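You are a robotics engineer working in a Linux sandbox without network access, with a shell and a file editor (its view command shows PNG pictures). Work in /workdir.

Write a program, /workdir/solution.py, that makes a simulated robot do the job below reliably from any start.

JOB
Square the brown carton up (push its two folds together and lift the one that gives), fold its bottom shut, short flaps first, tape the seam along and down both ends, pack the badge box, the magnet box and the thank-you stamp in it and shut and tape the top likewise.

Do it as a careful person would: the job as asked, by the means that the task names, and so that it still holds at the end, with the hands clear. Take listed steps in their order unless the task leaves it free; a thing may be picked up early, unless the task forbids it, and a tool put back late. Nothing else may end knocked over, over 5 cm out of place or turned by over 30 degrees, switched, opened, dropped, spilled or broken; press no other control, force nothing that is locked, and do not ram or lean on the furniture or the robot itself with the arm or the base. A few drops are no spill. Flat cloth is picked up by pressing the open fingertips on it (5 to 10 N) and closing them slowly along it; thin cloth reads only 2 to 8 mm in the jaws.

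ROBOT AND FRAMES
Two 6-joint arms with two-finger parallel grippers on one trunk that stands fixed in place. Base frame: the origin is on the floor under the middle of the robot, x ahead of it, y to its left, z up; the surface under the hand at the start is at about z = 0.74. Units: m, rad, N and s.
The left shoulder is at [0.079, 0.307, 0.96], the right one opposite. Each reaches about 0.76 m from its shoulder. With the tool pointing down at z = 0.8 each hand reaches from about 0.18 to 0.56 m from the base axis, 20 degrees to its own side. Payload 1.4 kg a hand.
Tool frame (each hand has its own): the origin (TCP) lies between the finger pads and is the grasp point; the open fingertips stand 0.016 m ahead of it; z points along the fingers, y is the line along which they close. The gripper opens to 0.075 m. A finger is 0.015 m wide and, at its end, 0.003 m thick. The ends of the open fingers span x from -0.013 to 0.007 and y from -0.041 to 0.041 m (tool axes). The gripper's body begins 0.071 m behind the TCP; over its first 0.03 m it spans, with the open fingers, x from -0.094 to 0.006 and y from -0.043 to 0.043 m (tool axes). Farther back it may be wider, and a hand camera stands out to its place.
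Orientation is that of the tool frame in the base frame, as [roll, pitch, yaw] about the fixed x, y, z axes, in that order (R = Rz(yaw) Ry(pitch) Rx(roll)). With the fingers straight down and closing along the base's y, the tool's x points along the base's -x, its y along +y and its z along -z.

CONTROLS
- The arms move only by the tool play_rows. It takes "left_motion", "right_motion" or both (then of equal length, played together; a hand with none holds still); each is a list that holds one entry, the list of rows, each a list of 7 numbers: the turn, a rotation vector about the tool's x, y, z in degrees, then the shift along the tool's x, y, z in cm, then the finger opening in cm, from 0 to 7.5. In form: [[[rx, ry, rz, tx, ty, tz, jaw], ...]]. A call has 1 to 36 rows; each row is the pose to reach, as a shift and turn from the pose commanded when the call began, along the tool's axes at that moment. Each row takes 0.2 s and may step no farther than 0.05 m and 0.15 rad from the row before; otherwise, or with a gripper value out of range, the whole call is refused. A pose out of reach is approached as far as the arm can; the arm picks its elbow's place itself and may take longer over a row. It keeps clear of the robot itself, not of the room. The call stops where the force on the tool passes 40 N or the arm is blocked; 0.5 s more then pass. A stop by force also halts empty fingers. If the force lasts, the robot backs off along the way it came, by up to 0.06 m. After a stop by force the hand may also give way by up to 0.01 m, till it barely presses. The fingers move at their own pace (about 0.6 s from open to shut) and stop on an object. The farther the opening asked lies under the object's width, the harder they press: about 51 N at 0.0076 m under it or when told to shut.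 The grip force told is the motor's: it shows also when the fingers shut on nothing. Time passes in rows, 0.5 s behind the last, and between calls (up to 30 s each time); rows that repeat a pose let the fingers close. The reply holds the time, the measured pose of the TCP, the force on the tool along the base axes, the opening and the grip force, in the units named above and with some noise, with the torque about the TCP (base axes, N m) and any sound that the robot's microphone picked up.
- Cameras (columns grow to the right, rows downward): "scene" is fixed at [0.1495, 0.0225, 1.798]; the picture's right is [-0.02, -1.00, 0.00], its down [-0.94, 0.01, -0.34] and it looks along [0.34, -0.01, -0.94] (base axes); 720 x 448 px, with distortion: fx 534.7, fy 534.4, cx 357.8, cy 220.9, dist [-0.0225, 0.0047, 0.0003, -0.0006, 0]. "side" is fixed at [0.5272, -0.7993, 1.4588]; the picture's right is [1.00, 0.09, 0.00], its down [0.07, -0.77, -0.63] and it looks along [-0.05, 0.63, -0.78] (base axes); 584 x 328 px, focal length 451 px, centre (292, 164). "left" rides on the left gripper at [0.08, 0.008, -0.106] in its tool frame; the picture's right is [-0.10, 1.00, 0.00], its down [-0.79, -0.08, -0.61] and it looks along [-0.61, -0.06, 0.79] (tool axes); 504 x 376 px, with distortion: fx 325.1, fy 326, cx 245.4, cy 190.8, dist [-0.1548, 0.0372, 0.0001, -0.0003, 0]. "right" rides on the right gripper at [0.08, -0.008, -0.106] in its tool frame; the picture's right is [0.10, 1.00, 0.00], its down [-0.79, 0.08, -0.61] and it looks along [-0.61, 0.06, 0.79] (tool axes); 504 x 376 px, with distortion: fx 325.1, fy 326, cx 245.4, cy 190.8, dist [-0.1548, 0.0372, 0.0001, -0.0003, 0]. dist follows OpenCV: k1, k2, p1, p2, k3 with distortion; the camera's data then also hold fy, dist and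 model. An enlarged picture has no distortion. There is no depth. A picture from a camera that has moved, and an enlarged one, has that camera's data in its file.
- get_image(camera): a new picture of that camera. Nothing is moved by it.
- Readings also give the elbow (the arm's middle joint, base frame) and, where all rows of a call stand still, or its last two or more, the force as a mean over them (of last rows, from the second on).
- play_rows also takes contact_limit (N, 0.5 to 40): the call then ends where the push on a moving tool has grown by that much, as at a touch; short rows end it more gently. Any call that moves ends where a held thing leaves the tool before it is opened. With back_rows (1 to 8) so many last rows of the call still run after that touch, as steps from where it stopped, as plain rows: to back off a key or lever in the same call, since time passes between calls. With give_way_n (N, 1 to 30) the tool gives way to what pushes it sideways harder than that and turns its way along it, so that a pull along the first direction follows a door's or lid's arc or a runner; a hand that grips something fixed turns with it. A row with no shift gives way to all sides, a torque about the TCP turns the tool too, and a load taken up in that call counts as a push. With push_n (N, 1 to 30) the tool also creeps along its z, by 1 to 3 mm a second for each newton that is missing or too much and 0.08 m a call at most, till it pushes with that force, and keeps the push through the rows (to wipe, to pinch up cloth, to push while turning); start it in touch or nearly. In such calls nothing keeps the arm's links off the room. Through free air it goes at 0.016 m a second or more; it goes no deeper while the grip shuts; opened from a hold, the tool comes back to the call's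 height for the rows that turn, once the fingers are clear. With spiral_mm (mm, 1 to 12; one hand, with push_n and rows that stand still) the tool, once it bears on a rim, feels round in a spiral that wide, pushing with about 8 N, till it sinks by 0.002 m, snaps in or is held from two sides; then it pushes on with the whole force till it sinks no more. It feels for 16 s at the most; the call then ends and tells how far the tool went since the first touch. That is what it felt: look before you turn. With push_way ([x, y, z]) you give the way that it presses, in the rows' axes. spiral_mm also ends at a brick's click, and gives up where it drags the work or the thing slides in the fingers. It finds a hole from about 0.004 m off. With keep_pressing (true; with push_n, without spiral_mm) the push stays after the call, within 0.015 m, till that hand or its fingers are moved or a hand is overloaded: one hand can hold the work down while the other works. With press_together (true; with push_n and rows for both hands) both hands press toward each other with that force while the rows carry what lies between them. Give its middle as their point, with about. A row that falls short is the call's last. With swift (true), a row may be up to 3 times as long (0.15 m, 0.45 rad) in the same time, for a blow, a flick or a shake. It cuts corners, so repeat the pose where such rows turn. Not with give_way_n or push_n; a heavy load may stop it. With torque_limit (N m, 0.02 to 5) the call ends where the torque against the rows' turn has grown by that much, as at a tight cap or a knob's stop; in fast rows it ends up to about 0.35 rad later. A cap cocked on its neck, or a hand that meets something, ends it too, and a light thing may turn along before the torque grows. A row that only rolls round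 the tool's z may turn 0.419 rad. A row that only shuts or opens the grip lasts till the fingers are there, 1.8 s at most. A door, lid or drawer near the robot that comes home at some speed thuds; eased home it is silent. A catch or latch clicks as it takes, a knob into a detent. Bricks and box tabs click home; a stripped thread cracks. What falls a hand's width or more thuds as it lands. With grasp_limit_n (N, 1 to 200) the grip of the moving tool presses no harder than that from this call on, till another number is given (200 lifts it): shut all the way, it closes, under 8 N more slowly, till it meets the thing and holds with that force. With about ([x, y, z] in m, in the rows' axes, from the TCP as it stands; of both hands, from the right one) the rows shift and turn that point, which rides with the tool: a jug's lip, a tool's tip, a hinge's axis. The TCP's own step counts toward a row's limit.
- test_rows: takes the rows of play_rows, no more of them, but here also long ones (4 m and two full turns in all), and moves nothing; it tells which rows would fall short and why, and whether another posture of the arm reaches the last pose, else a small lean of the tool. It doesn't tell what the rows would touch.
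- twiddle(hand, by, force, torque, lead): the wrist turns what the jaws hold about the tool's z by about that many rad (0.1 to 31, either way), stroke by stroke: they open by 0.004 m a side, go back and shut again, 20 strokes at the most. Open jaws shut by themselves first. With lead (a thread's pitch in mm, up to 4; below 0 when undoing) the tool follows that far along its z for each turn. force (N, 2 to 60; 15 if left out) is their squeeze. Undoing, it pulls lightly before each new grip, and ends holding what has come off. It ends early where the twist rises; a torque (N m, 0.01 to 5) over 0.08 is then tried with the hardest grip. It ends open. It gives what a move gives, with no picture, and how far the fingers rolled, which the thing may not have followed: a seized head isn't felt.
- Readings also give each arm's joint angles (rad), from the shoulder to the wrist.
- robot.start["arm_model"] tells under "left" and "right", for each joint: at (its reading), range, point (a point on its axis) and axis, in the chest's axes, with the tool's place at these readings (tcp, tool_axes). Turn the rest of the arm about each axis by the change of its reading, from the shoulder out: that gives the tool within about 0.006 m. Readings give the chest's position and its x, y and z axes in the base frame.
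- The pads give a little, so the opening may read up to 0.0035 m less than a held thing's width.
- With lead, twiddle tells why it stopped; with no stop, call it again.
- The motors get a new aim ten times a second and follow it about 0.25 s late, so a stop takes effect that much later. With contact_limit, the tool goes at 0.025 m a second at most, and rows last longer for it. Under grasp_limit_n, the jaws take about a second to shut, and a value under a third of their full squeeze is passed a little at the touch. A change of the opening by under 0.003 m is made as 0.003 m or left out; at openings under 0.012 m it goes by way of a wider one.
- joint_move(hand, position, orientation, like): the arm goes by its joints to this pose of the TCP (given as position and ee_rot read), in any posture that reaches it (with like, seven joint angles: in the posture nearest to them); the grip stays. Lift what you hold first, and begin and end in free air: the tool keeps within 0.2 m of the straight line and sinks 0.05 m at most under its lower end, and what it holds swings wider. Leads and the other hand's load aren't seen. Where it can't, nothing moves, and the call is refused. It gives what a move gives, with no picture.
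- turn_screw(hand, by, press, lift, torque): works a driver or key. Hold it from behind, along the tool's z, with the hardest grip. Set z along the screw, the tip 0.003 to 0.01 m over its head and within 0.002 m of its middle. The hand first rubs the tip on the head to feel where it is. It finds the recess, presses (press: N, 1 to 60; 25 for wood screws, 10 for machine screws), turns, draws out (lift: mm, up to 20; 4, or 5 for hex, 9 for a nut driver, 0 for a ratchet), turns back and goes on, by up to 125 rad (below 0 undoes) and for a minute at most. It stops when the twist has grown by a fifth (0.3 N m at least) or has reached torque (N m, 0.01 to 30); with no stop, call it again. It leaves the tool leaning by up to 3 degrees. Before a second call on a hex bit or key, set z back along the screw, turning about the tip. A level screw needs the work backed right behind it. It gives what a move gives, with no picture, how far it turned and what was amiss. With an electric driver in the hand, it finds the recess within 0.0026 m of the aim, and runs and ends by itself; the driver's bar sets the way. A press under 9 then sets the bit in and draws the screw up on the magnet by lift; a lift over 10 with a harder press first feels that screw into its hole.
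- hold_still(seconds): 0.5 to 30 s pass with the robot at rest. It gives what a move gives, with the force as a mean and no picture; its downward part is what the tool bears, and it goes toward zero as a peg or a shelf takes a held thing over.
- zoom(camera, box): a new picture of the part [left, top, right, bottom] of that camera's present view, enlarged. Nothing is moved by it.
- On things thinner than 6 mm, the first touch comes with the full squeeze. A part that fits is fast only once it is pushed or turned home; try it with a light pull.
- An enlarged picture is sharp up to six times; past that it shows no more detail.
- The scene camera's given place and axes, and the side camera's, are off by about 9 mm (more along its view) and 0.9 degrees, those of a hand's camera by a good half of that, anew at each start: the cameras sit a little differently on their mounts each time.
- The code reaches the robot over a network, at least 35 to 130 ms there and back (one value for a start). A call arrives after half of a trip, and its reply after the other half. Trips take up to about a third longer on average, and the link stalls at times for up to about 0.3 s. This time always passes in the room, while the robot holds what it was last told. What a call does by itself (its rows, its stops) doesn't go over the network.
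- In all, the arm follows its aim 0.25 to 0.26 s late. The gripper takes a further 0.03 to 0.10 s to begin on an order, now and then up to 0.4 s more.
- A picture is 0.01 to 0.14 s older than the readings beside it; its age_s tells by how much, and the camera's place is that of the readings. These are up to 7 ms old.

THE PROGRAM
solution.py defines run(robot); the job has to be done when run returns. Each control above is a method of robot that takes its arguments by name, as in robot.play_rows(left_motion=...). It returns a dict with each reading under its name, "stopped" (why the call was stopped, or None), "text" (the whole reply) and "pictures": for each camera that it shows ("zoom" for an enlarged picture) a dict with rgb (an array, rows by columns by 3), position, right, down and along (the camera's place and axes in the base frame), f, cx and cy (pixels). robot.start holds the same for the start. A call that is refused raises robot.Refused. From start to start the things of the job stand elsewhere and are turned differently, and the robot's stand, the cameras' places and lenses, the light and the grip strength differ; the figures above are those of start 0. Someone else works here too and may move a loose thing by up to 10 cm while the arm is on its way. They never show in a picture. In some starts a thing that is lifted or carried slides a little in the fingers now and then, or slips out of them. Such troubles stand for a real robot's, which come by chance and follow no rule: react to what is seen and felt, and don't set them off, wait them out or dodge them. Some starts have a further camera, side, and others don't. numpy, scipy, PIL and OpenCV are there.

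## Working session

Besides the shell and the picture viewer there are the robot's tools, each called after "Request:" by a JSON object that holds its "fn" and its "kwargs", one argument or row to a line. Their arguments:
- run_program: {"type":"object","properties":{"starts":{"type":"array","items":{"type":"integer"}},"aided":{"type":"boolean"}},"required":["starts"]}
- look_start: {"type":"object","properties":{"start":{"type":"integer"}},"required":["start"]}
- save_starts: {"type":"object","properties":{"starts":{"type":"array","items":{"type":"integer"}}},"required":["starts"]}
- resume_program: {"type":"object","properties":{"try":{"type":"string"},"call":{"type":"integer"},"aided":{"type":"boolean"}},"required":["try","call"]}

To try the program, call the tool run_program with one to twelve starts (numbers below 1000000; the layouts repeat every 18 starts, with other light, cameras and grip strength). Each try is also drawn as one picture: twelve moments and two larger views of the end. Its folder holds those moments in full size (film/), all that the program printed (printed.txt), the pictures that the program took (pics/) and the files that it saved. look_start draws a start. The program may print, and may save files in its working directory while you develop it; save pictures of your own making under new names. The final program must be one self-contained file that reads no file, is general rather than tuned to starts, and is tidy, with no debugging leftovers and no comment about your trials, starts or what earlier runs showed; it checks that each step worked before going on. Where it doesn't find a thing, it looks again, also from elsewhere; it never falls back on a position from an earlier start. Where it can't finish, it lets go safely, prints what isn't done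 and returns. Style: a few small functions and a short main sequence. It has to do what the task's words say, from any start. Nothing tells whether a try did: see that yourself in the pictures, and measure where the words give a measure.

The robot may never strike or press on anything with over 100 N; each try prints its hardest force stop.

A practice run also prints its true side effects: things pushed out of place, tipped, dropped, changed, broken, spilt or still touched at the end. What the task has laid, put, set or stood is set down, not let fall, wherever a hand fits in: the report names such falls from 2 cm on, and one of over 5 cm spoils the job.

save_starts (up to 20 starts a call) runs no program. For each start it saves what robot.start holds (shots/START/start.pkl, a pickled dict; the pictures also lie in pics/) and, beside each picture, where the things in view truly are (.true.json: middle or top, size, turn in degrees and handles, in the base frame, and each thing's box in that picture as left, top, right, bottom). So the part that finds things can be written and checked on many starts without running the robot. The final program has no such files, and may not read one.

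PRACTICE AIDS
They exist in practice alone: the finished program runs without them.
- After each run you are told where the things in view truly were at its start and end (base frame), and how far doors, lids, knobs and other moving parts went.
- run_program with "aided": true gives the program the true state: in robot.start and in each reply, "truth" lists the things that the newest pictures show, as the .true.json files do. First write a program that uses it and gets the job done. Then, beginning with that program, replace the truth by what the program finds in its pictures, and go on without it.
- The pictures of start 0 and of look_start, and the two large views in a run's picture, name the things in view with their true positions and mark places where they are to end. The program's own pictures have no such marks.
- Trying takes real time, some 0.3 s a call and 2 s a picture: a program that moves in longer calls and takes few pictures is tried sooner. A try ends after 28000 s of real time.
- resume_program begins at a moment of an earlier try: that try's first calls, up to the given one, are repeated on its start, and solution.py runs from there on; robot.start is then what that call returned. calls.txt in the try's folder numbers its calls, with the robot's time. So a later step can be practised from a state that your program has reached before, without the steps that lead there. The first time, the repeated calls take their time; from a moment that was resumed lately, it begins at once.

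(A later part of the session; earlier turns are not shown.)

View /workdir/v/m.png

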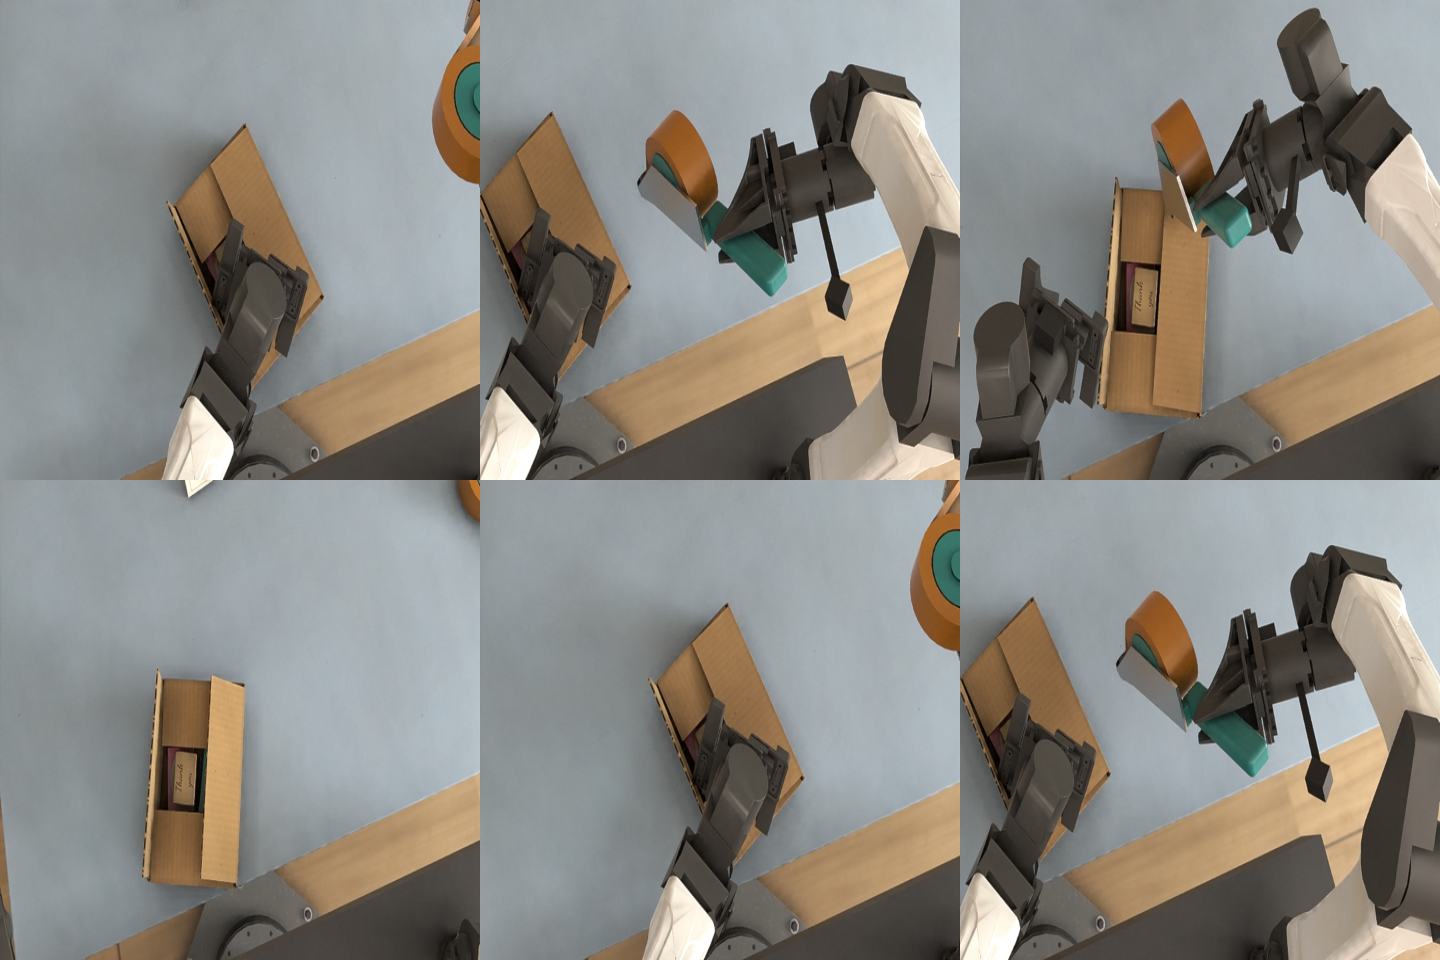

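```bash
cd /workdir && cat tl.sh c.sh; grep -n "hold_flaps\|  box" runs/105_start23/log.txt | tail -42 | sed -e 's/B94[^ ]*//' | cut -c1-200; cat dev/hl.py; python3 dev/hl.py 105
```

```text
# tape log: tl.sh RUN START [step]
d=runs/$(printf %03d $1)_start$2; sed -n "/== ${3:-tape}/,\$p" $d/log.txt | awk '/ roll \|/{h=""; if(match($0,/heard.*/)) h=substr($0,RSTART+6); if(match($0,/stopped.*/)) h=h substr($0,RSTART); match($0,/C\[.*T[-0-9\/?]*/); c=substr($0,RSTART,RLENGTH); sub(/ el.* az/," ",c); sub(/ W.*/,"",c); if(c==lc) c=""; else lc=c; n=$1; next} /^  gun/{sub(/in hand.*roller true/,"T"); sub(/read /,"R"); sub(/  gun /,""); sub(/\[[^]]*\] T/,"T"); print n,$0,c,h; next} /pic |rest|put_back|let_go|withdraw|back_off|reach_for|__init|lay_tape/{next} {print}' | sed 's/ el-*[0-9]*//; s/ W[0-9]* B/ B/; s/ T[-0-9\/?]*$//' | cut -c1-170
sed 's/ el-*[0-9]*//; s/ W[0-9]* B/ B/; s/out of reach, approached as far as the arm can//; s/(the readings are.*//; s/; the commanded pose.*//; s/stopped:stopped in //' | cut -c1-${1:-230}
488:  box [388 -50] [20 93 0 3 0 0 2] 0.96 0.99 true C[388 -48 792] el90 az20 W87  T0/1/1/-1
502:  box [388 -51] [20 93 0 95 95 45 2] 0.92 0.93 true C[387 -49 792] el90 az20 W87  T95/96/0/-1
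507:  box [388 -51] [20 93 0 95 95 46 2] 0.91 0.92 true C[387 -49 792] el90 az20 W87  T95/96/0/-1
518:  box [389 -44] [20 93 0 95 95 53 2] 0.91 0.93 true C[389 -42 792] el90 az20 W87  T95/96/0/-1
538:  box [389 -45] [19 92 0 95 95 54 46] 0.83 0.85 true C[390 -45 792] el90 az20 W87  T95/96/0/43
541:  box [389 -45] [19 92 0 95 95 54 46] 0.82 0.84 true C[390 -45 792] el90 az20 W87  T95/96/0/43
553:  box [389 -45] [19 92 0 95 95 53 46] 0.85 0.86 true C[390 -45 792] el90 az20 W87  T95/96/0/43
554:#416 680s hold_flaps |l[351 -56 931] e[-4 2 -5]1d F[-2 3 -2] g75 C[390 -45 792] el90 az20 W87  T95/96/0/43
555:#417 681s hold_flaps |l[352 -56 901] e[-3 1 -1]1d F[2 -4 1] g75 C[390 -45 792] el90 az20 W87  T95/96/0/43
556:#418 684s hold_flaps |l[355 -65 861] e[0 -5 -9]1d F[2 -5 2] g75 C[390 -45 792] el90 az20 W87  T95/96/0/71
557:#419 686s hold_flaps |l[349 -62 841] e[-4 -4 -7]2d F[2 -1 17] g75 C[386 -41 792] el90 az17 W87  T95/96/0/90
558:#420 688s hold_flaps |l[348 -63 842] e[-8 -6 -6]4d F[3 -3 13] g75 C[386 -41 792] el90 az17 W87  T95/96/0/90
559:#421 689s hold_flaps |l[348 -63 843] e[-12 -7 -6]5d F[2 -4 12] g75 C[386 -41 792] el90 az17 W87  T95/96/0/90
560:#422 691s hold_flaps |l[345 -59 842] e[-17 -6 -7]5d F[2 -4 16] g75 C[385 -41 792] el90 az18 W87  T95/96/-7/90
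562:  box [382 -39] [18 91 0 95 95 90 90] 0.56 0.78 true C[385 -41 792] el90 az18 W87  T95/96/-7/90
602:  box [378 -19] [19 90 0 95 95 90 90] 0.04 0.5 true C[354 59 792] el90 az-22 W87  T95/98/0/90
639:  box [356 60] [-21 92 0 95 95 1 53] 0.85 0.9 true C[356 62 792] el90 az-21 W87  T95/96/0/53
649:  box [383 -43] [18 93 0 95 95 52 60] 0.84 0.84 true C[382 -42 792] el90 az19 W87  T95/96/0/53
661:  box [383 -43] [19 92 0 95 95 52 60] 0.77 0.77 true C[382 -42 792] el90 az19 W87  T95/96/0/53
662:#490 806s hold_flaps |l[344 -56 931] e[-4 -1 -5]1d F[-2 2 -2] g75 C[382 -42 792] el90 az19 W87  T95/96/0/53
663:#491 808s hold_flaps |l[344 -54 901] e[-4 1 -1]1d F[2 -3 0] g75 C[382 -42 792] el90 az19 W87  T95/96/0/53
664:#492 811s hold_flaps |l[349 -60 865] e[1 -3 -5]1d F[2 -3 2] g75 C[382 -42 792] el90 az19 W87  T95/96/0/67
665:#493 813s hold_flaps |l[343 -58 841] e[-4 -1 -7]3d F[2 0 17] g75 C[378 -38 792] el90 az17 W87  T95/96/0/90
666:#494 814s hold_flaps |l[342 -58 843] e[-7 0 -5]3d F[2 -2 13] g75 C[378 -38 792] el90 az17 W87  T95/96/0/90
667:#495 816s hold_flaps |l[342 -58 843] e[-10 -1 -6]4d F[2 -1 14] g75 C[378 -38 792] el90 az17 W87  T95/96/-1/90
668:#496 817s hold_flaps |l[340 -59 842] e[-14 -2 -7]4d F[2 -3 16] g75 C[378 -38 792] el90 az17 W87  T95/96/-6/90
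670:  box [376 -38] [17 91 0 95 95 90 90] 0.55 0.76 true C[378 -38 792] el90 az17 W87  T95/96/-6/90
722:  box [364 -19] [18 90 0 95 95 90 90] 0.03 0.62 true C[346 78 792] el90 az-34 W87  T95/99/0/91
745:  box [345 76] [-33 91 0 95 95 1 46] 0.8 0.89 true C[346 78 792] el90 az-34 W87  T95/96/0/53
756:  box [386 -42] [17 93 0 95 95 54 58] 0.8 0.82 true C[386 -41 792] el90 az17 W87  T95/96/0/53
766:  box [387 -42] [18 93 0 95 95 54 58] 0.86 0.87 true C[386 -41 792] el90 az18 W87  T95/96/0/53
778:  box [387 -42] [18 93 0 95 95 54 59] 0.82 0.84 true C[386 -41 792] el90 az18 W87  T95/96/0/53
779:#573 945s hold_flaps |l[348 -54 931] e[-4 0 -4]1d F[-3 3 -2] g75 C[386 -41 792] el90 az18 W87  T95/96/0/53
780:#574 946s hold_flaps |l[349 -53 899] e[-3 1 -3]1d F[2 -3 1] g75 C[386 -41 792] el90 az18 W87  T95/96/0/53
781:#575 949s hold_flaps |l[351 -58 862] e[0 -2 -8]1d F[2 -2 1] g75 C[386 -41 792] el90 az18 W87  T95/96/0/71
782:#576 951s hold_flaps |l[345 -53 841] e[-6 2 -7]3d F[2 0 16] g75 C[381 -36 792] el90 az15 W87  T95/96/0/90
783:#577 953s hold_flaps |l[345 -54 843] e[-10 3 -5]4d F[2 0 15] g75 C[381 -36 792] el90 az15 W87  T95/96/0/90
784:#578 954s hold_flaps |l[344 -54 843] e[-14 5 -6]5d F[1 0 17] g75 C[381 -36 792] el90 az15 W87  T95/96/0/90
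785:#579 956s hold_flaps |l[342 -54 842] e[-17 6 -7]5d F[1 1 21] g75 C[381 -36 792] el90 az15 W87  T95/96/-6/90
787:  box [380 -36] [15 91 0 95 95 90 90] 0.6 0.86 true C[381 -36 792] el90 az15 W87  T95/96/-6/90
839:  box [381 -19] [15 90 0 95 95 90 90] 0.1 0.83 true C[365 116 792] el90 az-49 W87  T95/97/-1/54
856:  box [374 76] [44 88 0 95 95 90 90] 0.39 0.91 true C[365 116 792] el90 az-49 W87  T95/96/-1/54
import re,sys,glob,numpy as np
for f in sorted(sum((glob.glob('runs/%03d_start*/log.txt'%int(r)) for r in sys.argv[1:]),[])):
    s=''
    for l in open(f):
        m=re.match(r'#\d+ \d+s (hold_flaps|leave_flaps) \|l\[(.*?)\] e\[(.*?)\](\d+)d F\[(.*?)\].*C\[(.*?)\] el(\S+) az(\S+) W\S+ B(\S+) T(\S+)',l)
        if m:
            p,C=np.array(m[2].split(),float),np.array(m[6].split(),float); a=np.radians(float(m[8])); d=p-C; top=float(m[7])>0
            if d[2]>70: 
                continue
            fl=(m[10] if top else m[9]).split('/')[2:]
            if not s: s=f"{f[5:-8]:12s}{'top' if top else 'bot'}"
            s+=f" |{d[0]*np.cos(a)+d[1]*np.sin(a):.0f},{-d[0]*np.sin(a)+d[1]*np.cos(a):.0f} {m[4]}d F{m[5].split()[2]} {'/'.join(fl)}"
            if m[1]=='leave_flaps': print(s); s=''
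        elif 'TROUBLE' in l and s: print(s,l.strip()[:50]); s=''
105_start18 bot |-40,-5 2d F17 90/90 |-42,-4 1d F17 90/90 |-41,-3 0d F18 90/90 |-38,-3 1d F17 90/90 |-36,7 1d F-2 90/90
105_start18 top |-42,-3 2d F19 90/90 |-43,-2 1d F16 90/90 |-44,-1 1d F18 90/90 |-40,-1 1d F17 90/90 |-36,11 2d F-1 91/90
105_start19 bot |-43,-6 1d F16 90/90 |-43,-5 2d F17 90/90 |-45,-3 3d F19 90/90 |-42,-3 3d F18 90/90 |-35,6 2d F-2 90/90
105_start19 top |-45,-4 2d F17 90/90 |-46,-3 2d F15 90/89 |-47,-0 3d F18 90/89 |-38,3 2d F17 90/90 |-34,17 2d F-1 90/90
105_start20 bot |-39,-4 0d F17 90/90 |-40,-5 1d F15 90/90 |-40,-4 1d F17 90/90 |-38,-3 1d F18 90/90 |-37,10 1d F-1 90/91
105_start20 top |-42,2 1d F7 67/74 |-43,1 3d F20 90/90 |-44,2 3d F16 90/90 |-43,3 3d F20 90/90 |-45,6 4d F22 90/90 |-38,12 2d F-1 90/90
105_start21 bot |-39,-3 2d F6 63/73 |-43,-5 2d F15 90/90 |-43,-4 2d F16 90/90 |-44,-2 2d F18 90/90 |-40,-1 2d F17 90/90 |-38,6 2d F-1 90/90
105_start21 top |-40,-1 2d F5 62/73 |-43,-3 2d F13 90/90 |-44,-2 2d F14 90/90 |-44,-0 3d F15 90/90 |-44,2 3d F16 90/90 |-37,11 2d F0 90/90
105_start22 bot |-39,-3 2d F16 90/90 |-40,-2 2d F16 90/90 |-41,-1 2d F18 90/90 |-39,-2 2d F17 90/90 |-36,8 2d F-2 90/90
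105_start22 top |-39,-1 1d F6 69/74 |-41,-1 2d F20 90/90 |-41,0 1d F15 90/90 |-42,1 3d F18 90/90 |-43,4 4d F21 90/90 |-36,10 1d F-1 90/90
105_start23 bot |-43,-2 2d F13 90/90 |-44,-2 2d F16 90/90 |-46,-0 3d F18 90/90 |-44,1 3d F18 90/90 |-35,9 1d F-1 90/91
105_start23 top |-40,-7 1d F2 0/71 |-42,-9 2d F17 0/90 |-43,-10 4d F13 0/90 |-43,-10 5d F12 0/90 |-44,-5 5d F16 -7/90 |-43,-4 1d F-2 -5/91
105_start23 top |-39,-9 3d F17 0/90 |-40,-9 3d F13 0/90 |-40,-9 4d F14 -1/90 |-42,-9 4d F16 -6/90 |-45,-8 1d F-2 -5/91
105_start23 top |-39,-5 1d F1 0/71 |-39,-7 3d F16 0/90 |-39,-8 4d F15 0/90 |-40,-8 5d F17 0/90 |-42,-7 5d F21 -6/90 |-41,-6 1d F-2 -4/91
```

```bash
cd /workdir && cat src/3_look.py src/7_fold.py
```

```text
# ---- finding things, and finding out how the arms and cameras are off

CAMERA = np.array([0.08, 0, -0.106])
GAZE = frame([-0.42, 0, 0.91], Y)
MIDDLE = np.array([0.4, -0.1, TABLE])


def gaze(target, eye, roll):
    """The aim that has the hand's camera at eye and target in its picture, above the fingers."""
    towards = unit(target - eye)
    R = turn(roll * DEG * towards) @ frame(towards, cross(Z, towards + 0.3 * X)) @ GAZE.T
    return Aim(eye - R @ CAMERA, R)


def survey_aims(arm, target, count=9):
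    """Safe poses that show target, as different from each other as the joints allow."""
    random, aims, joints = np.random.default_rng(0), [], []
    for _ in range(1500):
        eye = np.array([random.uniform(0.15, 0.45), arm.side * random.uniform(-0.15, 0.35), random.uniform(0.95, 1.15)])
        aim = gaze(target, eye, random.uniform(-150, 150))
        hand = aim.p + np.vstack([HAND_OUTLINE, TIP]) @ aim.R.T
        if hand[:, 0].max() < 0.5 and hand[:, 2].min() > 0.87 and (arm.side * hand[:, 1]).min() > -0.17 \
                and aim.p[0] > 0.22 and norm((aim.p - arm.shoulder)[:2]) > 0.2 and arm.ease([aim]) > 0.1:
            aims.append(aim)
            joints.append(arm.motors(aim)[0] * [1, 1, 1, 1, 2, 1])
    joints = np.array(joints)
    distances = np.array([norm(aim.p - target) for aim in aims])
    chosen = [int(np.argmin(distances))]
    while len(chosen) < count:
        apart = np.linalg.norm(joints[:, None] - joints[chosen], axis=2).min(1)
        chosen.append(int(np.argmax(apart / distances)))
    return [aims[i] for i in sorted(chosen, key=lambda i: joints[i][5])]


def spot(view, shape, colour, near, span, yaws, least=1.0):
    """The x, y and yaw of a thing within span of near, or None if the view does not show it."""
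    score, place = search(view, shape, colour, near, span, yaws)
    if score < least:
        return None
    found = fit([view], shape, colour, place, [0.01, 0.01, 0.15], (0.012, 0.008, 0.005, 0.003), gap=0.005)
    return found.x if found.seen > 0.3 else None


def views_around(rig, arm):
    """The scene camera's view, and then more from a hand's camera and from above while that arm is out of the way."""
    rig.rest()
    yield rig.overview()
    for y in (0.2, 0.6, -0.1):
        target, eye = np.array([0.42, arm.side * y, TABLE]), np.array([0.27, arm.side * (0.12 + 0.6 * y), 1.15])
        aim, = arm.easiest([gaze(target, eye, arm.side * roll)] for roll in (90, -90))
        rig.travel({arm: aim._replace(jaw=OPEN)}, hold=1)
        yield rig.overview()
        yield rig.look(arm)


def find(rig, arm, name, spotter):
    """Looks for a thing, from one place after the other."""
    for view in views_around(rig, arm):
        place = spotter(view)
        if place is not None:
            return place
    raise Trouble(f'the {name} is nowhere to be seen')


def slot_darkness(view, x, y, yaw):
    """How dark the slots between the upper flaps are, if the flat carton lies this way round."""
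    along, across = np.meshgrid(np.r_[-0.115:-0.06:0.005, 0.06:0.115:0.005], np.arange(-0.012, 0.012, 0.001))
    up = heading(yaw)
    points = [x, y, TABLE + 0.01] + along[..., None] * up + (0.035 + across[..., None]) * cross(Z, up)
    light = sample(view.light, view.project(points)) + 1
    return np.median(1 - light.min(0) / np.median(light, 0))


def spot_flat(view):
    place = spot(view, lying_carton, 'brown', MIDDLE, 0.35, np.arange(-90, 90, 5) * DEG)
    if place is None:
        return None
    yaw = max((place[2], wrap(place[2] + np.pi)), key=lambda yaw: slot_darkness(view, *place[:2], yaw))
    return np.r_[place[:2], yaw]


def find_flat(rig):
    """The flat carton's x, y and yaw, and an enlarged view of it."""
    place = find(rig, rig.right, 'carton', spot_flat)
    rig.rest()
    view = rig.overview(on_table(place), 0.55)
    return fit([view], lying_carton, 'brown', place, [0.02, 0.02, 0.1]).x, view


def on_table(place, height=0.0):
    return np.array([place[0], place[1], TABLE + height])


def survey(rig, arm, target):
    views = []
    for aim in survey_aims(arm, target):
        try:
            rig.swing(arm, aim)
        except rig.robot.Refused:
            continue
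        rig.go(arm, aim, hold=0)
        views.append(rig.look(arm))
    rig.swing(arm, arm.home)
    return views


def calibrate(rig):
    """Looks at the flat carton from many sides and works out how the arms and cameras differ from their readings."""
    for arm in rig.arms:
        rig.swing(arm, arm.home)
    place, view = find_flat(rig)
    views = [view] + survey(rig, rig.left, on_table(place)) + survey(rig, rig.right, on_table(place))
    later = fit([rig.overview(on_table(place), 0.55)], lying_carton, 'brown', place, [0.02, 0.02, 0.1])
    check(later.seen > 0.4 and norm((later.x - place) * [1, 1, 0.2]) < 0.002, 'the carton moved while it was measured')

    def errors(x):
        return dict(zip((None, rig.left, rig.right), np.split(x[3:], [6, 6 + len(ARM_DOUBT)])))

    found = fit(views, lying_carton, 'brown', np.r_[place, np.zeros(6 + 2 * len(ARM_DOUBT))],
                np.r_[0.03, 0.03, 0.1, SCENE_DOUBT, ARM_DOUBT, ARM_DOUBT],
                (0.05, 0.04, 0.03, 0.02, 0.012, 0.006, 0.004, 0.003),
                lambda x: [view.placed(errors(x)[view.arm]) for view in views])
    note('cal', found, views=views, poses=[view.placed(errors(found.x)[view.arm]) for view in views])  #dev
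    check(found.matched > 0.6 and found.seen > 0.3, 'the cameras do not agree on where the carton is')
    rig.scene_error, rig.left.error, rig.right.error = errors(found.x).values()
    rig.places['carton'] = found.x[:3]
    for arm in rig.arms:
        rig.swing(arm, arm.home)



# ---- folding the flaps

def short_flap_light(rig, box):
    """How bright it is beside each short wall, against the table: dark inside the carton, bright on a folded flap."""
    view = rig.overview(box.c, 0.55)
    u, v = np.meshgrid(np.arange(0.055, 0.095, 0.004), np.arange(-0.015, 0.016, 0.005))
    places = (view.project(box.at(end * u[..., None], v[..., None], -0.008)) for end in (1, -1))
    return np.array([np.median(sample(view.light, pixels)) for pixels in places]) / np.median(
        view.light[view.mask('table') > 0.5])


def fold_short_flaps(rig):
    """Bends both short flaps in and pinches them against their walls, so that they stay down."""
    box = bring_to_work_place(rig)
    before = short_flap_light(rig, box)

    def hands(inward, height, torque=0.0, jaw=0.055):
        """The inner fingertips, so far in from the short walls and above the rim."""
        tip, leg = np.interp(height, [-0.026, 0.055, 0.095], [24, 35, 47]), {}
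        for arm in rig.arms:
            out, side = arm.side * box.u, arm.side * box.v
            point = box.c + (0.1375 - inward) * out + (height - 0.003) * Z + 0.002 * side
            push = -torque / (inward ** 2 + height ** 2) * (height * out + inward * Z)
            leg[arm] = touch(point, frame(lean(-side, tip), cross(side, Z)), push, jaw)
        return leg

    path = [hands(-0.003, 0.055), hands(0.02, 0.052, 0.24), hands(0.035, 0.04, 0.33), hands(0.04, 0.02, 0.33),
            hands(0.04, 0, 0.33), hands(0.036, -0.026, 0.33), hands(0.044, -0.026, 0.17)]
    rig.travel(hands(-0.025, 0.095))
    rig.move([hands(-0.025, 0.055)])
    rig.move(path, step=0.01)
    for jaw in (0.013, 0.055) * 2:
        with suppress(Trouble):
            rig.grip(rig.arms, jaw, rows=4)
    rig.move([hands(0.036, 0.03), hands(0.02, 0.095)], hold=0)
    rig.short_flaps = 95
    after = short_flap_light(rig, find_box(rig))
    note('light', before, after)  #dev
    check((after > np.minimum(1.25 * before, 0.6)).all(), 'a short flap does not stay down')


def crease_long_flap(rig, box, arm, other):
    """Presses a long flap flat with one hand, while the other, open, backs the opposite wall."""
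    side, edge = arm.side * box.v, TIP - 0.009 * X
    hinge, brace = box.c + WIDTH / 2 * side, box.c - (WIDTH / 2 + CARD) * side - 0.01 * Z
    angle, torque, reach = 0, 0.35, 0.061

    def normal(angle):
        return side * np.cos(angle * DEG) + Z * np.sin(angle * DEG)

    def hands(angle, torque=0.0, off=0.0, up=0.0):
        push = -torque / 0.058 * normal(np.interp(angle, [12, 60, 92], [0, 42, 88]))
        point = hinge + reach * normal(angle + 90) + (0.005 + off) * normal(angle) + up * Z
        return {arm: touch(point, frame(lean(-side, 18) + 0.3 * box.u, cross(side, Z)), push, 0, edge),
                other: touch(brace - off * side + up * Z, frame(lean(side, 50), cross(Z, side)), -(push @ side) * side,
                             OPEN, edge)}

    rig.travel(hands(0, 0, 0.035, 0.04))
    rig.move([hands(0, 0, 0.025), hands(0, 0, 0.008)], step=0.02, hold=0)
    for _ in range(20):
        goal, before = min(max(angle, 0) + 12, 92), angle
        rig.move([hands(goal, torque)], step=0.008, rows=2)
        lever = arm.point(edge) - hinge - (other.point(edge) - brace) @ side * side
        radius = np.hypot(lever @ side, lever[2])
        angle = (np.arctan2(-lever @ side, lever[2]) + 0.005 / radius) / DEG
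        note('long', round(goal), round(torque, 2), round(1000 * reach), round(angle), round(1000 * radius))  #dev
        if angle > 88 or angle > 80 and angle < before + 1.5 and torque > 0.6:
            break
        torque = np.clip(torque + 0.015 * (goal - angle) + 0.05 * (goal == 92), 0.3, 0.9)
        reach = np.clip(reach + 0.8 * (0.06 - radius), 0.055, 0.085)
    reach = 0.061
    rig.move([hands(min(angle, 70), 0.2, 0.002), hands(min(angle, 45), 0, 0.006), hands(min(angle, 25), 0, 0.025)],
             step=0.02, hold=0)


def fold_long_flaps(rig):
    """Creases both long flaps, so that they stay bent in far enough for one hand to press them shut."""
    for left in range(4, -1, -1):
        box = bring_to_work_place(rig)
        if min(box.long_flaps) > 34:
            return
        check(left, 'a long flap does not stay bent')
        crease_long_flap(rig, box, *(rig.arms if box.long_flaps[0] <= 34 else rig.arms[::-1]))
```

```bash
cd /workdir && cat src/2_see.py src/6_stand.py; cat dev/off2.py
```

```text
# ---- seeing

CORNERS = np.array([[i, j, k] for i in (-1, 1) for j in (-1, 1) for k in (-1, 1)]) / 2
EDGES = np.array([(a, a | b) for a in range(8) for b in (1, 2, 4) if not a & b])
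SCENE_DOUBT = np.r_[[0.01] * 3, [0.012] * 3]


def ramp(value, low, high):
    return np.clip((value - low) / (high - low), 0, 1).astype(np.float32)


class View:
    """A picture without distortion, its camera's pose, and its colours relative to the table's."""

    def __init__(self, picture, table=None):
        self.K = np.array([[picture['f'], 0, picture['cx']], [0, picture.get('fy', picture['f']), picture['cy']],
                           [0, 0, 1]])
        rgb = np.ascontiguousarray(picture['rgb'])
        if picture.get('dist') is not None:
            rgb = cv2.undistort(rgb, self.K, np.array(picture['dist'], float))
        u, _, v = np.linalg.svd(np.column_stack([picture['right'], picture['down'], picture['along']]))
        self.p, self.R = self.given = np.array(picture['position'], float), u @ v
        self.arm = None
        image = cv2.GaussianBlur(rgb.astype(np.float32), (0, 0), 0.8) + 4
        self.light = image.mean(2)
        warm = np.log(image[..., 0] / image[..., 2])
        green = np.log(image[..., 1] / np.sqrt(image[..., 0] * image[..., 2]))
        if table is None:
            plain = (self.light > 50) & (np.abs(green) < 0.1) & (warm > -0.6)
            plain &= warm < np.percentile(warm[plain], 3) + 0.09
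            table = np.median(warm[plain]), np.median(green[plain])
        self.table, self.warm, self.green = table, warm - table[0], green - table[1]

    def mask(self, colour):
        """How well each pixel fits a colour, from 0 to 1."""
        warm, green = self.warm, self.green
        if colour == 'table':
            return ramp(warm, 0.15, 0.09) * ramp(warm, -0.25, -0.15) * ramp(np.abs(green), 0.11, 0.08)
        if colour == 'brown':
            return ramp(warm, 0.42, 0.56) * ramp(np.abs(green), 0.25, 0.18)
        if colour == 'pink':
            return ramp(green, -0.1, -0.18)
        if colour == 'teal':
            return ramp(green, 0.09, 0.16) * ramp(warm, 0.15, 0)
        return np.maximum(self.mask('brown'), self.mask('teal'))

    def ride_on(self, arm):
        p, R = arm.chain(arm.read)[:2]
        self.arm, self.q, self.wrench = arm, arm.read, arm.aim.wrench
        self.mount = R.T @ (self.given[0] - p), R.T @ self.given[1]
        self.p, self.R = self.placed(arm.error)

    def placed(self, error):
        """The camera's true pose if the scene camera, or the arm it rides on, has this error."""
        if self.arm is None:
            return self.given[0] + error[:3], turn(error[3:]) @ self.given[1]
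        p, R = self.arm.actual(self.q, self.wrench, error)
        return p + R @ (self.mount[0] + error[18:21]), R @ turn(error[21:]) @ self.mount[1]

    def project(self, points, pose=None):
        p, R = pose or (self.p, self.R)
        ahead = (points - p) @ R
        return ahead[..., :2] / np.maximum(ahead[..., 2:], 0.01) * self.K[[0, 1], [0, 1]] + self.K[:2, 2]


def sample(image, pixels):
    pixels = pixels.astype(np.float32)
    return cv2.remap(image, pixels[..., 0], pixels[..., 1], cv2.INTER_LINEAR, borderValue=0)


def cuboid(centre, R, size):
    return centre + (CORNERS * size) @ R.T


def paint(shape, corners):
    """A mask of the boxes whose corners lie at these pixels."""
    mask = np.zeros(shape, np.uint8)
    for box in corners:
        cv2.fillConvexPoly(mask, cv2.convexHull(np.clip(box * 16, -2e6, 2e6).astype(np.int32)), 1, shift=4)
    return mask


def search(view, shape, colour, near, span, yaws, cell=0.003):
    """Slides the outline of shape(x, y, yaw) over a top view; returns the best score (2 at most) and its x, y, yaw."""
    boxes = shape(near[0], near[1], 0)
    level = (boxes[..., 2].max() + TABLE) / 2
    half = int((np.linalg.norm(boxes[..., :2] - near[:2], axis=2).max() + boxes[..., 2].max() - TABLE) / cell) + 6
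    steps = np.arange(-half - int(span / cell), half + int(span / cell) + 1) * cell
    grid = np.dstack([*np.meshgrid(near[0] + steps, near[1] + steps), np.full((len(steps),) * 2, level)])
    pixels = view.project(grid)
    table = sample(view.mask('table'), pixels)
    thing = cv2.morphologyEx(sample(view.mask(colour), pixels), cv2.MORPH_CLOSE, np.ones((13, 13))) * (1 - table)
    best = -np.inf, None
    for yaw in yaws:
        rays = shape(near[0], near[1], yaw) - view.p
        flat = view.p[:2] + rays[..., :2] * (level - view.p[2]) / rays[..., 2:]
        inside = paint((2 * half + 1,) * 2, (flat - near[:2]) / cell + half)
        ring = cv2.dilate(inside, np.ones((9, 9), np.uint8)) - inside
        template = (inside / inside.sum() - ring / ring.sum()).astype(np.float32)
        _, score, _, at = cv2.minMaxLoc(cv2.matchTemplate(thing - table, template, cv2.TM_CCORR))
        if score > best[0]:
            best = score, np.r_[near[:2] + steps[np.array(at) + half], yaw]
    return best


def outline(view, boxes, pose, gap):
    """Points on the boxes' outline in the picture: which they are, their pixels and their outward normals."""
    corners = view.project(boxes, pose)
    height, width = view.warm.shape
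    covered = paint((2 * height, 2 * width), 2 * corners + 0.5)
    counts = np.ceil(np.linalg.norm(boxes[:, EDGES[:, 0]] - boxes[:, EDGES[:, 1]], axis=2) / gap - 0.6).astype(int).ravel()
    edge = np.repeat(np.arange(counts.size), counts)
    share = (np.arange(edge.size) - np.repeat(np.cumsum(counts) - counts, counts) + 0.5) / counts[edge]
    box, (start, end) = edge // 12, EDGES[edge % 12].T
    pixels = view.project(on_edges(boxes, box, start, end, share), pose)
    normals = (corners[box, end] - corners[box, start])[:, ::-1] * [1, -1]
    normals /= np.linalg.norm(normals, axis=1)[:, None] + 1e-9
    normals *= np.sign(((pixels - corners[box].mean(1)) * normals).sum(1))[:, None]
    keep = np.einsum('nkc,nc->nk', corners[box] - pixels[:, None], normals).max(1) < 0.05
    keep &= (pixels > 3).all(1) & (pixels < [width - 4, height - 4]).all(1)
    for distance in (1, 4):
        beyond = np.round(2 * (pixels + distance * normals) + 0.5).astype(int)
        keep &= covered[np.clip(beyond[:, 1], 0, 2 * height - 1), np.clip(beyond[:, 0], 0, 2 * width - 1)] == 0
    return [part[keep] for part in (box, start, end, share)], pixels[keep], normals[keep]


def on_edges(boxes, box, start, end, share):
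    return boxes[box, start] + share[:, None] * (boxes[box, end] - boxes[box, start])


def find_edges(thing, table, pixels, normals, reach):
    """Where the thing gives way to bare table, along each normal; and whether it does."""
    steps = np.arange(-int(reach) - 5, int(reach) + 6.0)
    inner, outer = (sample(mask, pixels[:, None] + steps[:, None] * normals[:, None]) for mask in (thing, table))
    inner, outer = (np.lib.stride_tricks.sliding_window_view(line, 11, 1) for line in (inner, outer))
    score = np.minimum(inner[..., :4].mean(2), outer[..., 7:].mean(2))
    best, each = np.argmax(score - 0.15 * np.abs(steps[5:-5]) / reach, 1), np.arange(len(pixels))
    offsets = steps[5:-5][best] + (inner - outer)[each, best].sum(1) / 2
    return pixels + offsets[:, None] * normals, score[each, best] > 0.5


Fit = namedtuple('Fit', 'x doubt seen matched')


def fit(views, shape, colour, guess, doubt, reaches=(0.02, 0.012, 0.006, 0.004, 0.003), poses=None, gap=0.007):
    """Fits the boxes shape(*x) to the outline in the views; with poses(x), all of x but three moves the cameras."""
    guess, doubt, count = np.array(guess, float), np.array(doubt, float), 3 if poses else len(guess)
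    poses = poses or (lambda x: [(view.p, view.R) for view in views])
    masks, x = [(view.mask(colour), view.mask('table')) for view in views], guess
    for reach in reaches:
        boxes, edges, total = shape(*x[:count]), [], 0
        for view, mask, pose in zip(views, masks, poses(x)):
            scale = norm(boxes.mean((0, 1)) - pose[0]) / view.K[0, 0]
            which, pixels, normals = outline(view, boxes, pose, gap)
            found, good = find_edges(*mask, pixels, normals, max(3, reach / scale)) if len(pixels) else (pixels, [])
            edges.append(([part[good] for part in which], found[good], scale * normals[good]))
            total += len(pixels)

        def misses(x):
            boxes = shape(*x[:count])
            return np.concatenate([((view.project(on_edges(boxes, *which), pose) - found) * normals).sum(1)
                                   for view, pose, (which, found, normals) in zip(views, poses(x), edges)])

        miss, change = misses(x), np.zeros(len(x))
        slopes = np.column_stack([(misses(x + 1e-3 * step) - miss) / 1e-3 for step in np.diag(doubt)])
        for spread in np.geomspace(reach, reach / 4, 5):
            weights = 1 / (1 + ((miss + slopes @ change) / spread) ** 2) ** 2 / max(reach / 3, 0.002) ** 2
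            certainty = slopes.T @ (weights[:, None] * slopes) + np.eye(len(x))
            change = np.linalg.solve(certainty, -slopes.T @ (weights * miss) - (x - guess) / doubt)
        x = x + change * doubt
    good = int((np.abs(miss + slopes @ change) < 0.002).sum())
    return Fit(x, doubt * np.sqrt(np.diag(np.linalg.inv(certainty))), good / max(total, 1), good / max(len(miss), 1))


# ---- the shapes of the things

LENGTH, WIDTH, FLAP, CARD = 0.22, 0.15, 0.075, 0.0035
LONG_WALL, SHORT_WALL = 0.101, 0.094
STRAIGHT, SHUT = np.zeros(4), np.radians([95, 95, 90, 90])
FLAT = 2 * DEG
Item = namedtuple('Item', 'name colour size')
MAGNET = Item('magnet box', 'teal', (0.085, 0.045, 0.035))
BADGE = Item('badge box', 'pink', (0.075, 0.05, 0.03))
STAMP = Item('thank-you stamp', 'brown', (0.06, 0.04, 0.025))
ITEMS = MAGNET, BADGE, STAMP


def carton(centre, R, corner=90 * DEG, lower=STRAIGHT, upper=STRAIGHT):
    """Walls and flaps as boxes. R's columns run along, across and up it; flaps go by walls +x, -x, +y, -y."""
    across, boxes = heading(corner), []
    walls = ((LENGTH / 2 * X, across, cross(across, Z), WIDTH, SHORT_WALL),
             (-LENGTH / 2 * X, across, cross(Z, across), WIDTH, SHORT_WALL),
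             (WIDTH / 2 * across, X, Y, LENGTH, LONG_WALL), (-WIDTH / 2 * across, X, -Y, LENGTH, LONG_WALL))
    for (middle, along, out, width, height), *folds in zip(walls, lower, upper):
        middle = middle + CARD / 2 * out
        boxes.append(cuboid(middle, np.column_stack([along, out, Z]), (width, CARD, height)))
        for end, fold in zip((-Z, Z), folds):
            flap = end * np.cos(fold) - out * np.sin(fold)
            boxes.append(cuboid(middle + end * height / 2 + 0.038 * flap,
                                np.column_stack([along, cross(flap, along), flap]), (width - 0.007, CARD, FLAP)))
    return centre + np.array(boxes) @ R.T


def lying_carton(x, y, yaw, corner=FLAT):
    """The carton on its long wall; yaw points from its bottom to its top."""
    up = heading(yaw)
    centre = np.array([x, y, TABLE + CARD + WIDTH / 2 * np.sin(corner)])
    return carton(centre, np.column_stack([cross(up, Z), Z, up]), corner)


def item_shape(item):
    return lambda x, y, yaw: cuboid([x, y, TABLE + item.size[2] / 2], turn(yaw * Z), item.size)[None]



# ---- standing the carton up and moving it

WORK_PLACES = {False: np.array([0.357, -0.032, 17 * DEG]), True: np.array([0.385, -0.04, 19.5 * DEG])}
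SAG = 12 * DEG
SQUEEZE = 6


class Box:
    """The standing carton: the middle of its rim, and its directions along and across the seam."""

    def __init__(self, place, rim, long_flaps=(90, 90)):
        self.place, self.long_flaps = place, long_flaps
        self.c, self.u, self.v = np.array([place[0], place[1], rim]), heading(place[2]), heading(place[2] + np.pi / 2)

    def at(self, u, v, z):
        return self.c + u * self.u + v * self.v + z * Z


def rim_height(upright):
    return TABLE + LONG_WALL + (CARD if upright else FLAP + 0.0005)


def standing_carton(upright, usual=STRAIGHT):
    """The carton on its closed bottom, or else on its top flaps, which may sway."""
    def shape(x, y, yaw, corner=90 * DEG, sway=0.0, *flaps):
        height = rim_height(upright) - LONG_WALL / 2 - (not upright) * FLAP * (1 - np.cos(sway))
        return carton(np.array([x, y, height]), turn(yaw * Z), corner,
                      np.full(4, 90 * DEG) if upright else (0, 0, sway, -sway), flaps or usual)
    return shape


def find_box(rig):
    """Measures the standing carton, and how far its long flaps are bent in."""
    (x, y, yaw), shape = rig.places['carton'], standing_carton(rig.upright)
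    rig.rest()
    view = rig.overview(np.array([x, y, TABLE + 0.1]), 0.55)
    evidence, fits = view.mask('brown') - view.mask('table'), []
    for long_flaps in (0, 0), (0, 45), (45, 0), (45, 45), (90, 90):
        rest = np.radians([90, 0, rig.short_flaps, rig.short_flaps, *long_flaps])
        place = search(view, lambda *place: shape(*place, *rest), 'brown', np.array([x, y]), 0.13,
                       yaw + np.arange(-32, 33, 4) * DEG)[1]
        fits.append(fit([view], shape, 'brown', np.r_[place, rest], [0.02, 0.02, 0.1, 0.1, 0.05, 0.1, 0.1, 0.25, 0.25]))
    found = max(fits, key=lambda found: (paint(evidence.shape, view.project(shape(*found.x))) * evidence).sum())
    note('box', found.x, found.seen, found.matched)  #dev
    check(found.seen > 0.25 and found.matched > 0.6, 'the carton does not stand as it should')
    rig.places['carton'] = found.x[:3]
    return Box(found.x[:3], rim_height(rig.upright), found.x[7:] / DEG)


def follow_box(rig, box):
    """Measures the shut carton again while the hands are on it; None if it is not about there."""
    guess = np.r_[box.c[:2], box.place[2], 90 * DEG, 0, SHUT]
    found = fit([rig.overview(box.c, 0.5)], standing_carton(rig.upright), 'brown', guess,
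                [0.015, 0.012, 0.04, 0.03, 0.1] + [0.01] * 4, (0.035, 0.025, 0.015, 0.008, 0.004, 0.003))
    note('box', found.x, found.seen, found.matched)  #dev
    return Box(found.x[:3], box.c[2]) if found.seen > 0.22 and found.matched > 0.55 else None


def tip_up(rig, place):
    """Tips the carton up onto its top flaps by a bottom flap, and turns it lengthwise."""
    arm, goal = rig.right, WORK_PLACES[False]
    held = np.array([-LONG_WALL / 2 - 0.058, 0, (WIDTH + CARD) / 2])
    foot = np.array([LONG_WALL / 2 + FLAP, 0, -WIDTH / 2 - CARD])
    start = on_table(place) + turn(place[2] * Z) @ held

    def standing(sag=0.0, lift=0.0):
        R = turn(goal[2] * Z) @ turn(sag * X)
        hinge = Box(goal, rim_height(False)).at(0, -(WIDTH + CARD) / 2, lift)
        return Aim(hinge + 0.058 * R[:, 2], R @ frame(lean(X, 22), Y))

    def tipped(share):
        yaw, pitch = place[2] + (goal[2] - 90 * DEG - place[2]) * share ** 1.5, (28 + 62 * share) * DEG
        height = (turn(pitch * Y) @ (held - foot))[2] + min(0.022, 0.1 * share)
        return Aim(on_table(start + (standing(SAG).p - start) * [share ** 2, share, 0], height),
                   turn(yaw * Z) @ turn((pitch + SAG * share) * Y) @ frame(heading(22 * DEG), -Z))

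    pinch = Aim(on_table(start, 0.18) + 0.008 * heading(place[2]), tipped(0).R, OPEN)
    before = pinch._replace(p=pinch.p - 0.055 * pinch.R[:, 2] * [1, 1, 0])
    rig.travel({arm: before._replace(p=before.p + 0.12 * Z)})
    rig.go(arm, before, pinch, step=0.02)
    rig.grip([arm], 0)
    check(arm.gap > 0.001, 'the flap is not in the fingers')
    rig.go(arm, *map(tipped, np.linspace(0, 1, 13)[1:]), standing(SAG, 0.022), step=0.015, swing=0.07, hold=0)
    rig.go(arm, standing(SAG, 0.004), standing(), step=0.006, swing=0.05)
    rig.grip([arm], 0.03)
    rig.shift({arm: 0.05 * Z})


def find_stance(rig, *guesses):
    """Which of several shapes, each about at a place, the carton has; and its x, y and yaw then."""
    rig.rest()
    view, fits = rig.overview(on_table(rig.places['carton'], 0.1), 0.65), []
    for which, (shape, near) in enumerate(guesses):
        score, place = search(view, shape, 'brown', near[:2], 0.16, near[2] + np.arange(-40, 41, 4) * DEG)
        found = fit([view], shape, 'brown', np.r_[place, 90 * DEG], [0.02, 0.02, 0.1, 0.1])
        fits.append((2 * score + found.seen, which, found))
    _, which, found = max(fits)
    note('stance', [(round(s, 2), f.x.round(3), round(f.seen, 2), round(f.matched, 2)) for s, _, f in fits])  #dev
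    check(found.seen > 0.3 and found.matched > 0.5, 'the carton does not stand as it should')
    rig.places['carton'] = found.x[:3]
    return which, found.x[:3]


def stand(rig):
    """Stands the carton bottom up."""
    for _ in range(3):
        stands, place = find_stance(rig, (lambda x, y, yaw, corner=90 * DEG: lying_carton(x, y, yaw, corner),
                                          rig.places['carton']), (standing_carton(False), WORK_PLACES[False]))
        if stands:
            return
        tip_up(rig, place)
    raise Trouble('the carton does not stay on end')


def carry(rig, poses):
    """Squeezes the long walls between the sides of the shut fingertips, about which the carton can swing.

    Each pose on the way gives the x, y, yaw and height of the point between the hands, and their lean forwards."""
    def hands(pose, force=0.0, gap=0.0, up=0.0):
        v, leg = heading(pose[2] + np.pi / 2), {}
        for arm in rig.arms:
            side = arm.side * v
            point = on_table(pose, pose[3] + up) + (WIDTH / 2 + CARD + 0.002 + gap) * side
            leg[arm] = touch(point, turn(-pose[4] * DEG * v) @ frame(lean(-side, 36), v), -force * side, 0)
        return leg

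    first, last = poses[0], poses[-1]
    rig.travel(hands(first, 0, 0.07, 0.04))
    rig.move([hands(first, 0, 0.03), hands(first, 0, 0.008)], step=0.02)
    rig.settle(rig.arms)
    rig.move([hands(first, 2), hands(first, SQUEEZE)], rows=3)
    try:
        check(abs(rig.span() - WIDTH - 0.01) < 0.014, 'the carton is not between the hands')
        rig.move([hands(pose, SQUEEZE) for pose in poses[1:]], step=0.008, swing=0.07, hold=2)
    finally:
        rig.move([hands(last, 2), hands(last, 0, 0.005)], rows=2, hold=0)
    rig.move([hands(last, 0, 0.03), hands(last, 0, 0.07, 0.04)], hold=0)
    rig.places['carton'] = np.array(last[:3])


def bring_to_work_place(rig):
    """Slides the standing carton to where both arms can work on it."""
    goal, height = WORK_PLACES[rig.upright], rim_height(rig.upright) - TABLE - 0.03
    for left in range(4, -1, -1):
        box = find_box(rig)
        if (np.abs(box.place - goal) < np.array([0.008, 0.01, 2.5 * DEG]) * (1 + 0.5 * (left < 3))).all():
            return box
        check(left, 'the carton could not be brought to its place')
        carry(rig, [(*place, height, 25) for place in np.linspace(box.place, goal, 3)])
import glob,os,json,pickle,sys,time
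if os.path.exists('/workdir/v/m.png'): os.remove('/workdir/v/m.png')
for f in sorted(glob.glob('/workdir/src/[0-8]_*.py')): exec(compile(open(f).read(),f,'exec'))
np.set_printoptions(precision=3,suppress=True,linewidth=200)
def loadpic(f):
    c=json.load(open(f[:-4]+'.json')); c['rgb']=np.ascontiguousarray(cv2.imread(f)[...,::-1]); return c
def mkview(f,table=None):
    c=loadpic(f); v=View(c,table); v.rgb=cv2.undistort(c['rgb'],v.K,np.array(c['dist'],float)) if c.get('dist') else c['rgb']; return v
def draw(v,B,pose=None,scale=1,full=False,col=(255,0,0),im=None):
    im=cv2.resize(v.rgb,None,fx=scale,fy=scale) if im is None else im
    if B is None: return im
    if full:
        for b in v.project(B,pose):
            for i,j in EDGES: cv2.line(im,*[tuple(np.clip(np.round((b[k]+0.5)*scale-0.5),-9999,9999).astype(int).tolist()) for k in(i,j)],col,1)
    else:
        for q in outline(v,B,pose,0.005)[1]: cv2.circle(im,tuple(np.round((q+0.5)*scale-0.5).astype(int).tolist()),1,col,-1)
    return im
def sheet(ims,cols,w,out='/workdir/v/m.png',ar=0.72):
    h=int(w*ar); S=np.zeros((h*((len(ims)+cols-1)//cols),w*cols,3),np.uint8)
    for i,im in enumerate(ims):
        k=min(w/im.shape[1],h/im.shape[0]); im=cv2.resize(im,None,fx=k,fy=k,interpolation=cv2.INTER_AREA)[:h,:w]; S[i//cols*h:i//cols*h+im.shape[0],i%cols*w:i%cols*w+im.shape[1]]=im
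    cv2.imwrite(out,S[...,::-1])
def true_flat(T):
    P=[];Q=[]
    for k,q in(('c',(-0.075,0)),('c back wall',(0.075,0)),('c left wall',(-0.11,0)),('c back top flap',(0.075,0.0888)),('c back bottom flap',(0.075,-0.0888)),('c front top flap',(-0.075,0.0888)),('c front bottom flap',(-0.075,-0.0888)),('c left top flap',(-0.11,0.085)),('c left bottom flap',(-0.11,-0.085))):
        if k in T: P.append(T[k]['centre'][:2]); Q.append((q[1],-q[0]))
    P=np.array(P);Q=np.array(Q); zp=(P-P.mean(0))@[1,1j]; zq=(Q-Q.mean(0))@[1,1j]; yaw=np.angle((zp*zq.conj()).sum())
    return np.array((*(P.mean(0)-turn(yaw*Z)[:2,:2]@Q.mean(0)),yaw))
LAY=pickle.load(open('/workdir/dev/lay.pkl','rb'))
def rundir(r):
    r,*st=str(r).split(':'); return glob.glob('/workdir/runs/%03d_start%s'%(int(r),st[0] if st else '*'))[0]
def views(r,who=None,cam=None):
    d=rundir(r); P=pickle.load(open(d+'/pics.pkl','rb'))
    fs=sorted([f for f in glob.glob(d+'/pics/*.png') if not os.path.basename(f).startswith('000')],key=lambda f:int(os.path.basename(f).split('_')[0]))[-len(P):]
    out=[]
    for f,e in zip(fs,P):
        if (who is None or e['who'] in who.split()) and (cam is None or any(f.endswith(c+'.png') for c in cam.split())): out.append((f,e))
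    return out
def getview(fe):
    f,e=fe; v=mkview(f,e['table']); v.p,v.R=e['p'],e['R']; v.e=e; v.name=f"#{e['n']} {os.path.basename(f)[:-4]}"; return v
def masks(v,colour='brown'): return (np.dstack([v.mask(colour),v.mask('table')*0.4,v.mask('table')])*255).astype(np.uint8)
def label(im,t): im=im.copy(); cv2.putText(im,t,(4,im.shape[1]//22),0,im.shape[1]/700,(255,255,0),max(1,im.shape[1]//400)); return im
def rigof(r,step):
    d,state,name=pickle.loads(pickle.load(open(rundir(r)+'/snaps.pkl','rb'))[step][1]); A=Arm('left',1),Arm('right',-1)
    for a,st in zip(A,state['arms']): a.__dict__.update(st); a.aim=Aim(*a.aim)
    return A,state
```

```bash
cd /workdir && sed -n 484,553p runs/105_start23/log.txt | grep -n "pic\|box\|==" | cut -c1-150
```

```text
2:== fold_short_flaps2 #365 592s C[388 -48 792] el90 az20 W87 B94/90/90/90 T0/1/1/-1
4:#367 pic scene find_box
5:  box [388 -50] [20 93 0 3 0 0 2] 0.96 0.99 true C[388 -48 792] el90 az20 W87 B94/90/90/90 T0/1/1/-1
6:#368 pic scene short_flap_light
18:#380 pic scene find_box
19:  box [388 -51] [20 93 0 95 95 45 2] 0.92 0.93 true C[387 -49 792] el90 az20 W87 B94/90/90/90 T95/96/0/-1
20:#381 pic scene short_flap_light
22:== fold_long_flaps2 #381 620s C[387 -49 792] el90 az20 W87 B94/90/90/90 T95/96/0/-1
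23:#382 pic scene find_box
24:  box [388 -51] [20 93 0 95 95 46 2] 0.91 0.92 true C[387 -49 792] el90 az20 W87 B94/90/90/90 T95/96/0/-1
34:#392 pic scene find_box
35:  box [389 -44] [20 93 0 95 95 53 2] 0.91 0.93 true C[389 -42 792] el90 az20 W87 B94/90/90/90 T95/96/0/-1
54:#404 pic scene find_box
55:  box [389 -45] [19 92 0 95 95 54 46] 0.83 0.85 true C[390 -45 792] el90 az20 W87 B94/90/90/90 T95/96/0/43
56:== tape2 #404 658s C[390 -45 792] el90 az20 W87 B94/90/90/90 T95/96/0/43
57:#405 pic scene find_box
58:  box [389 -45] [19 92 0 95 95 54 46] 0.82 0.84 true C[390 -45 792] el90 az20 W87 B94/90/90/90 T95/96/0/43
60:#407 pic right reach_for
69:#415 pic scene find_box
70:  box [389 -45] [19 92 0 95 95 53 46] 0.85 0.86 true C[390 -45 792] el90 az20 W87 B94/90/90/90 T95/96/0/43
```

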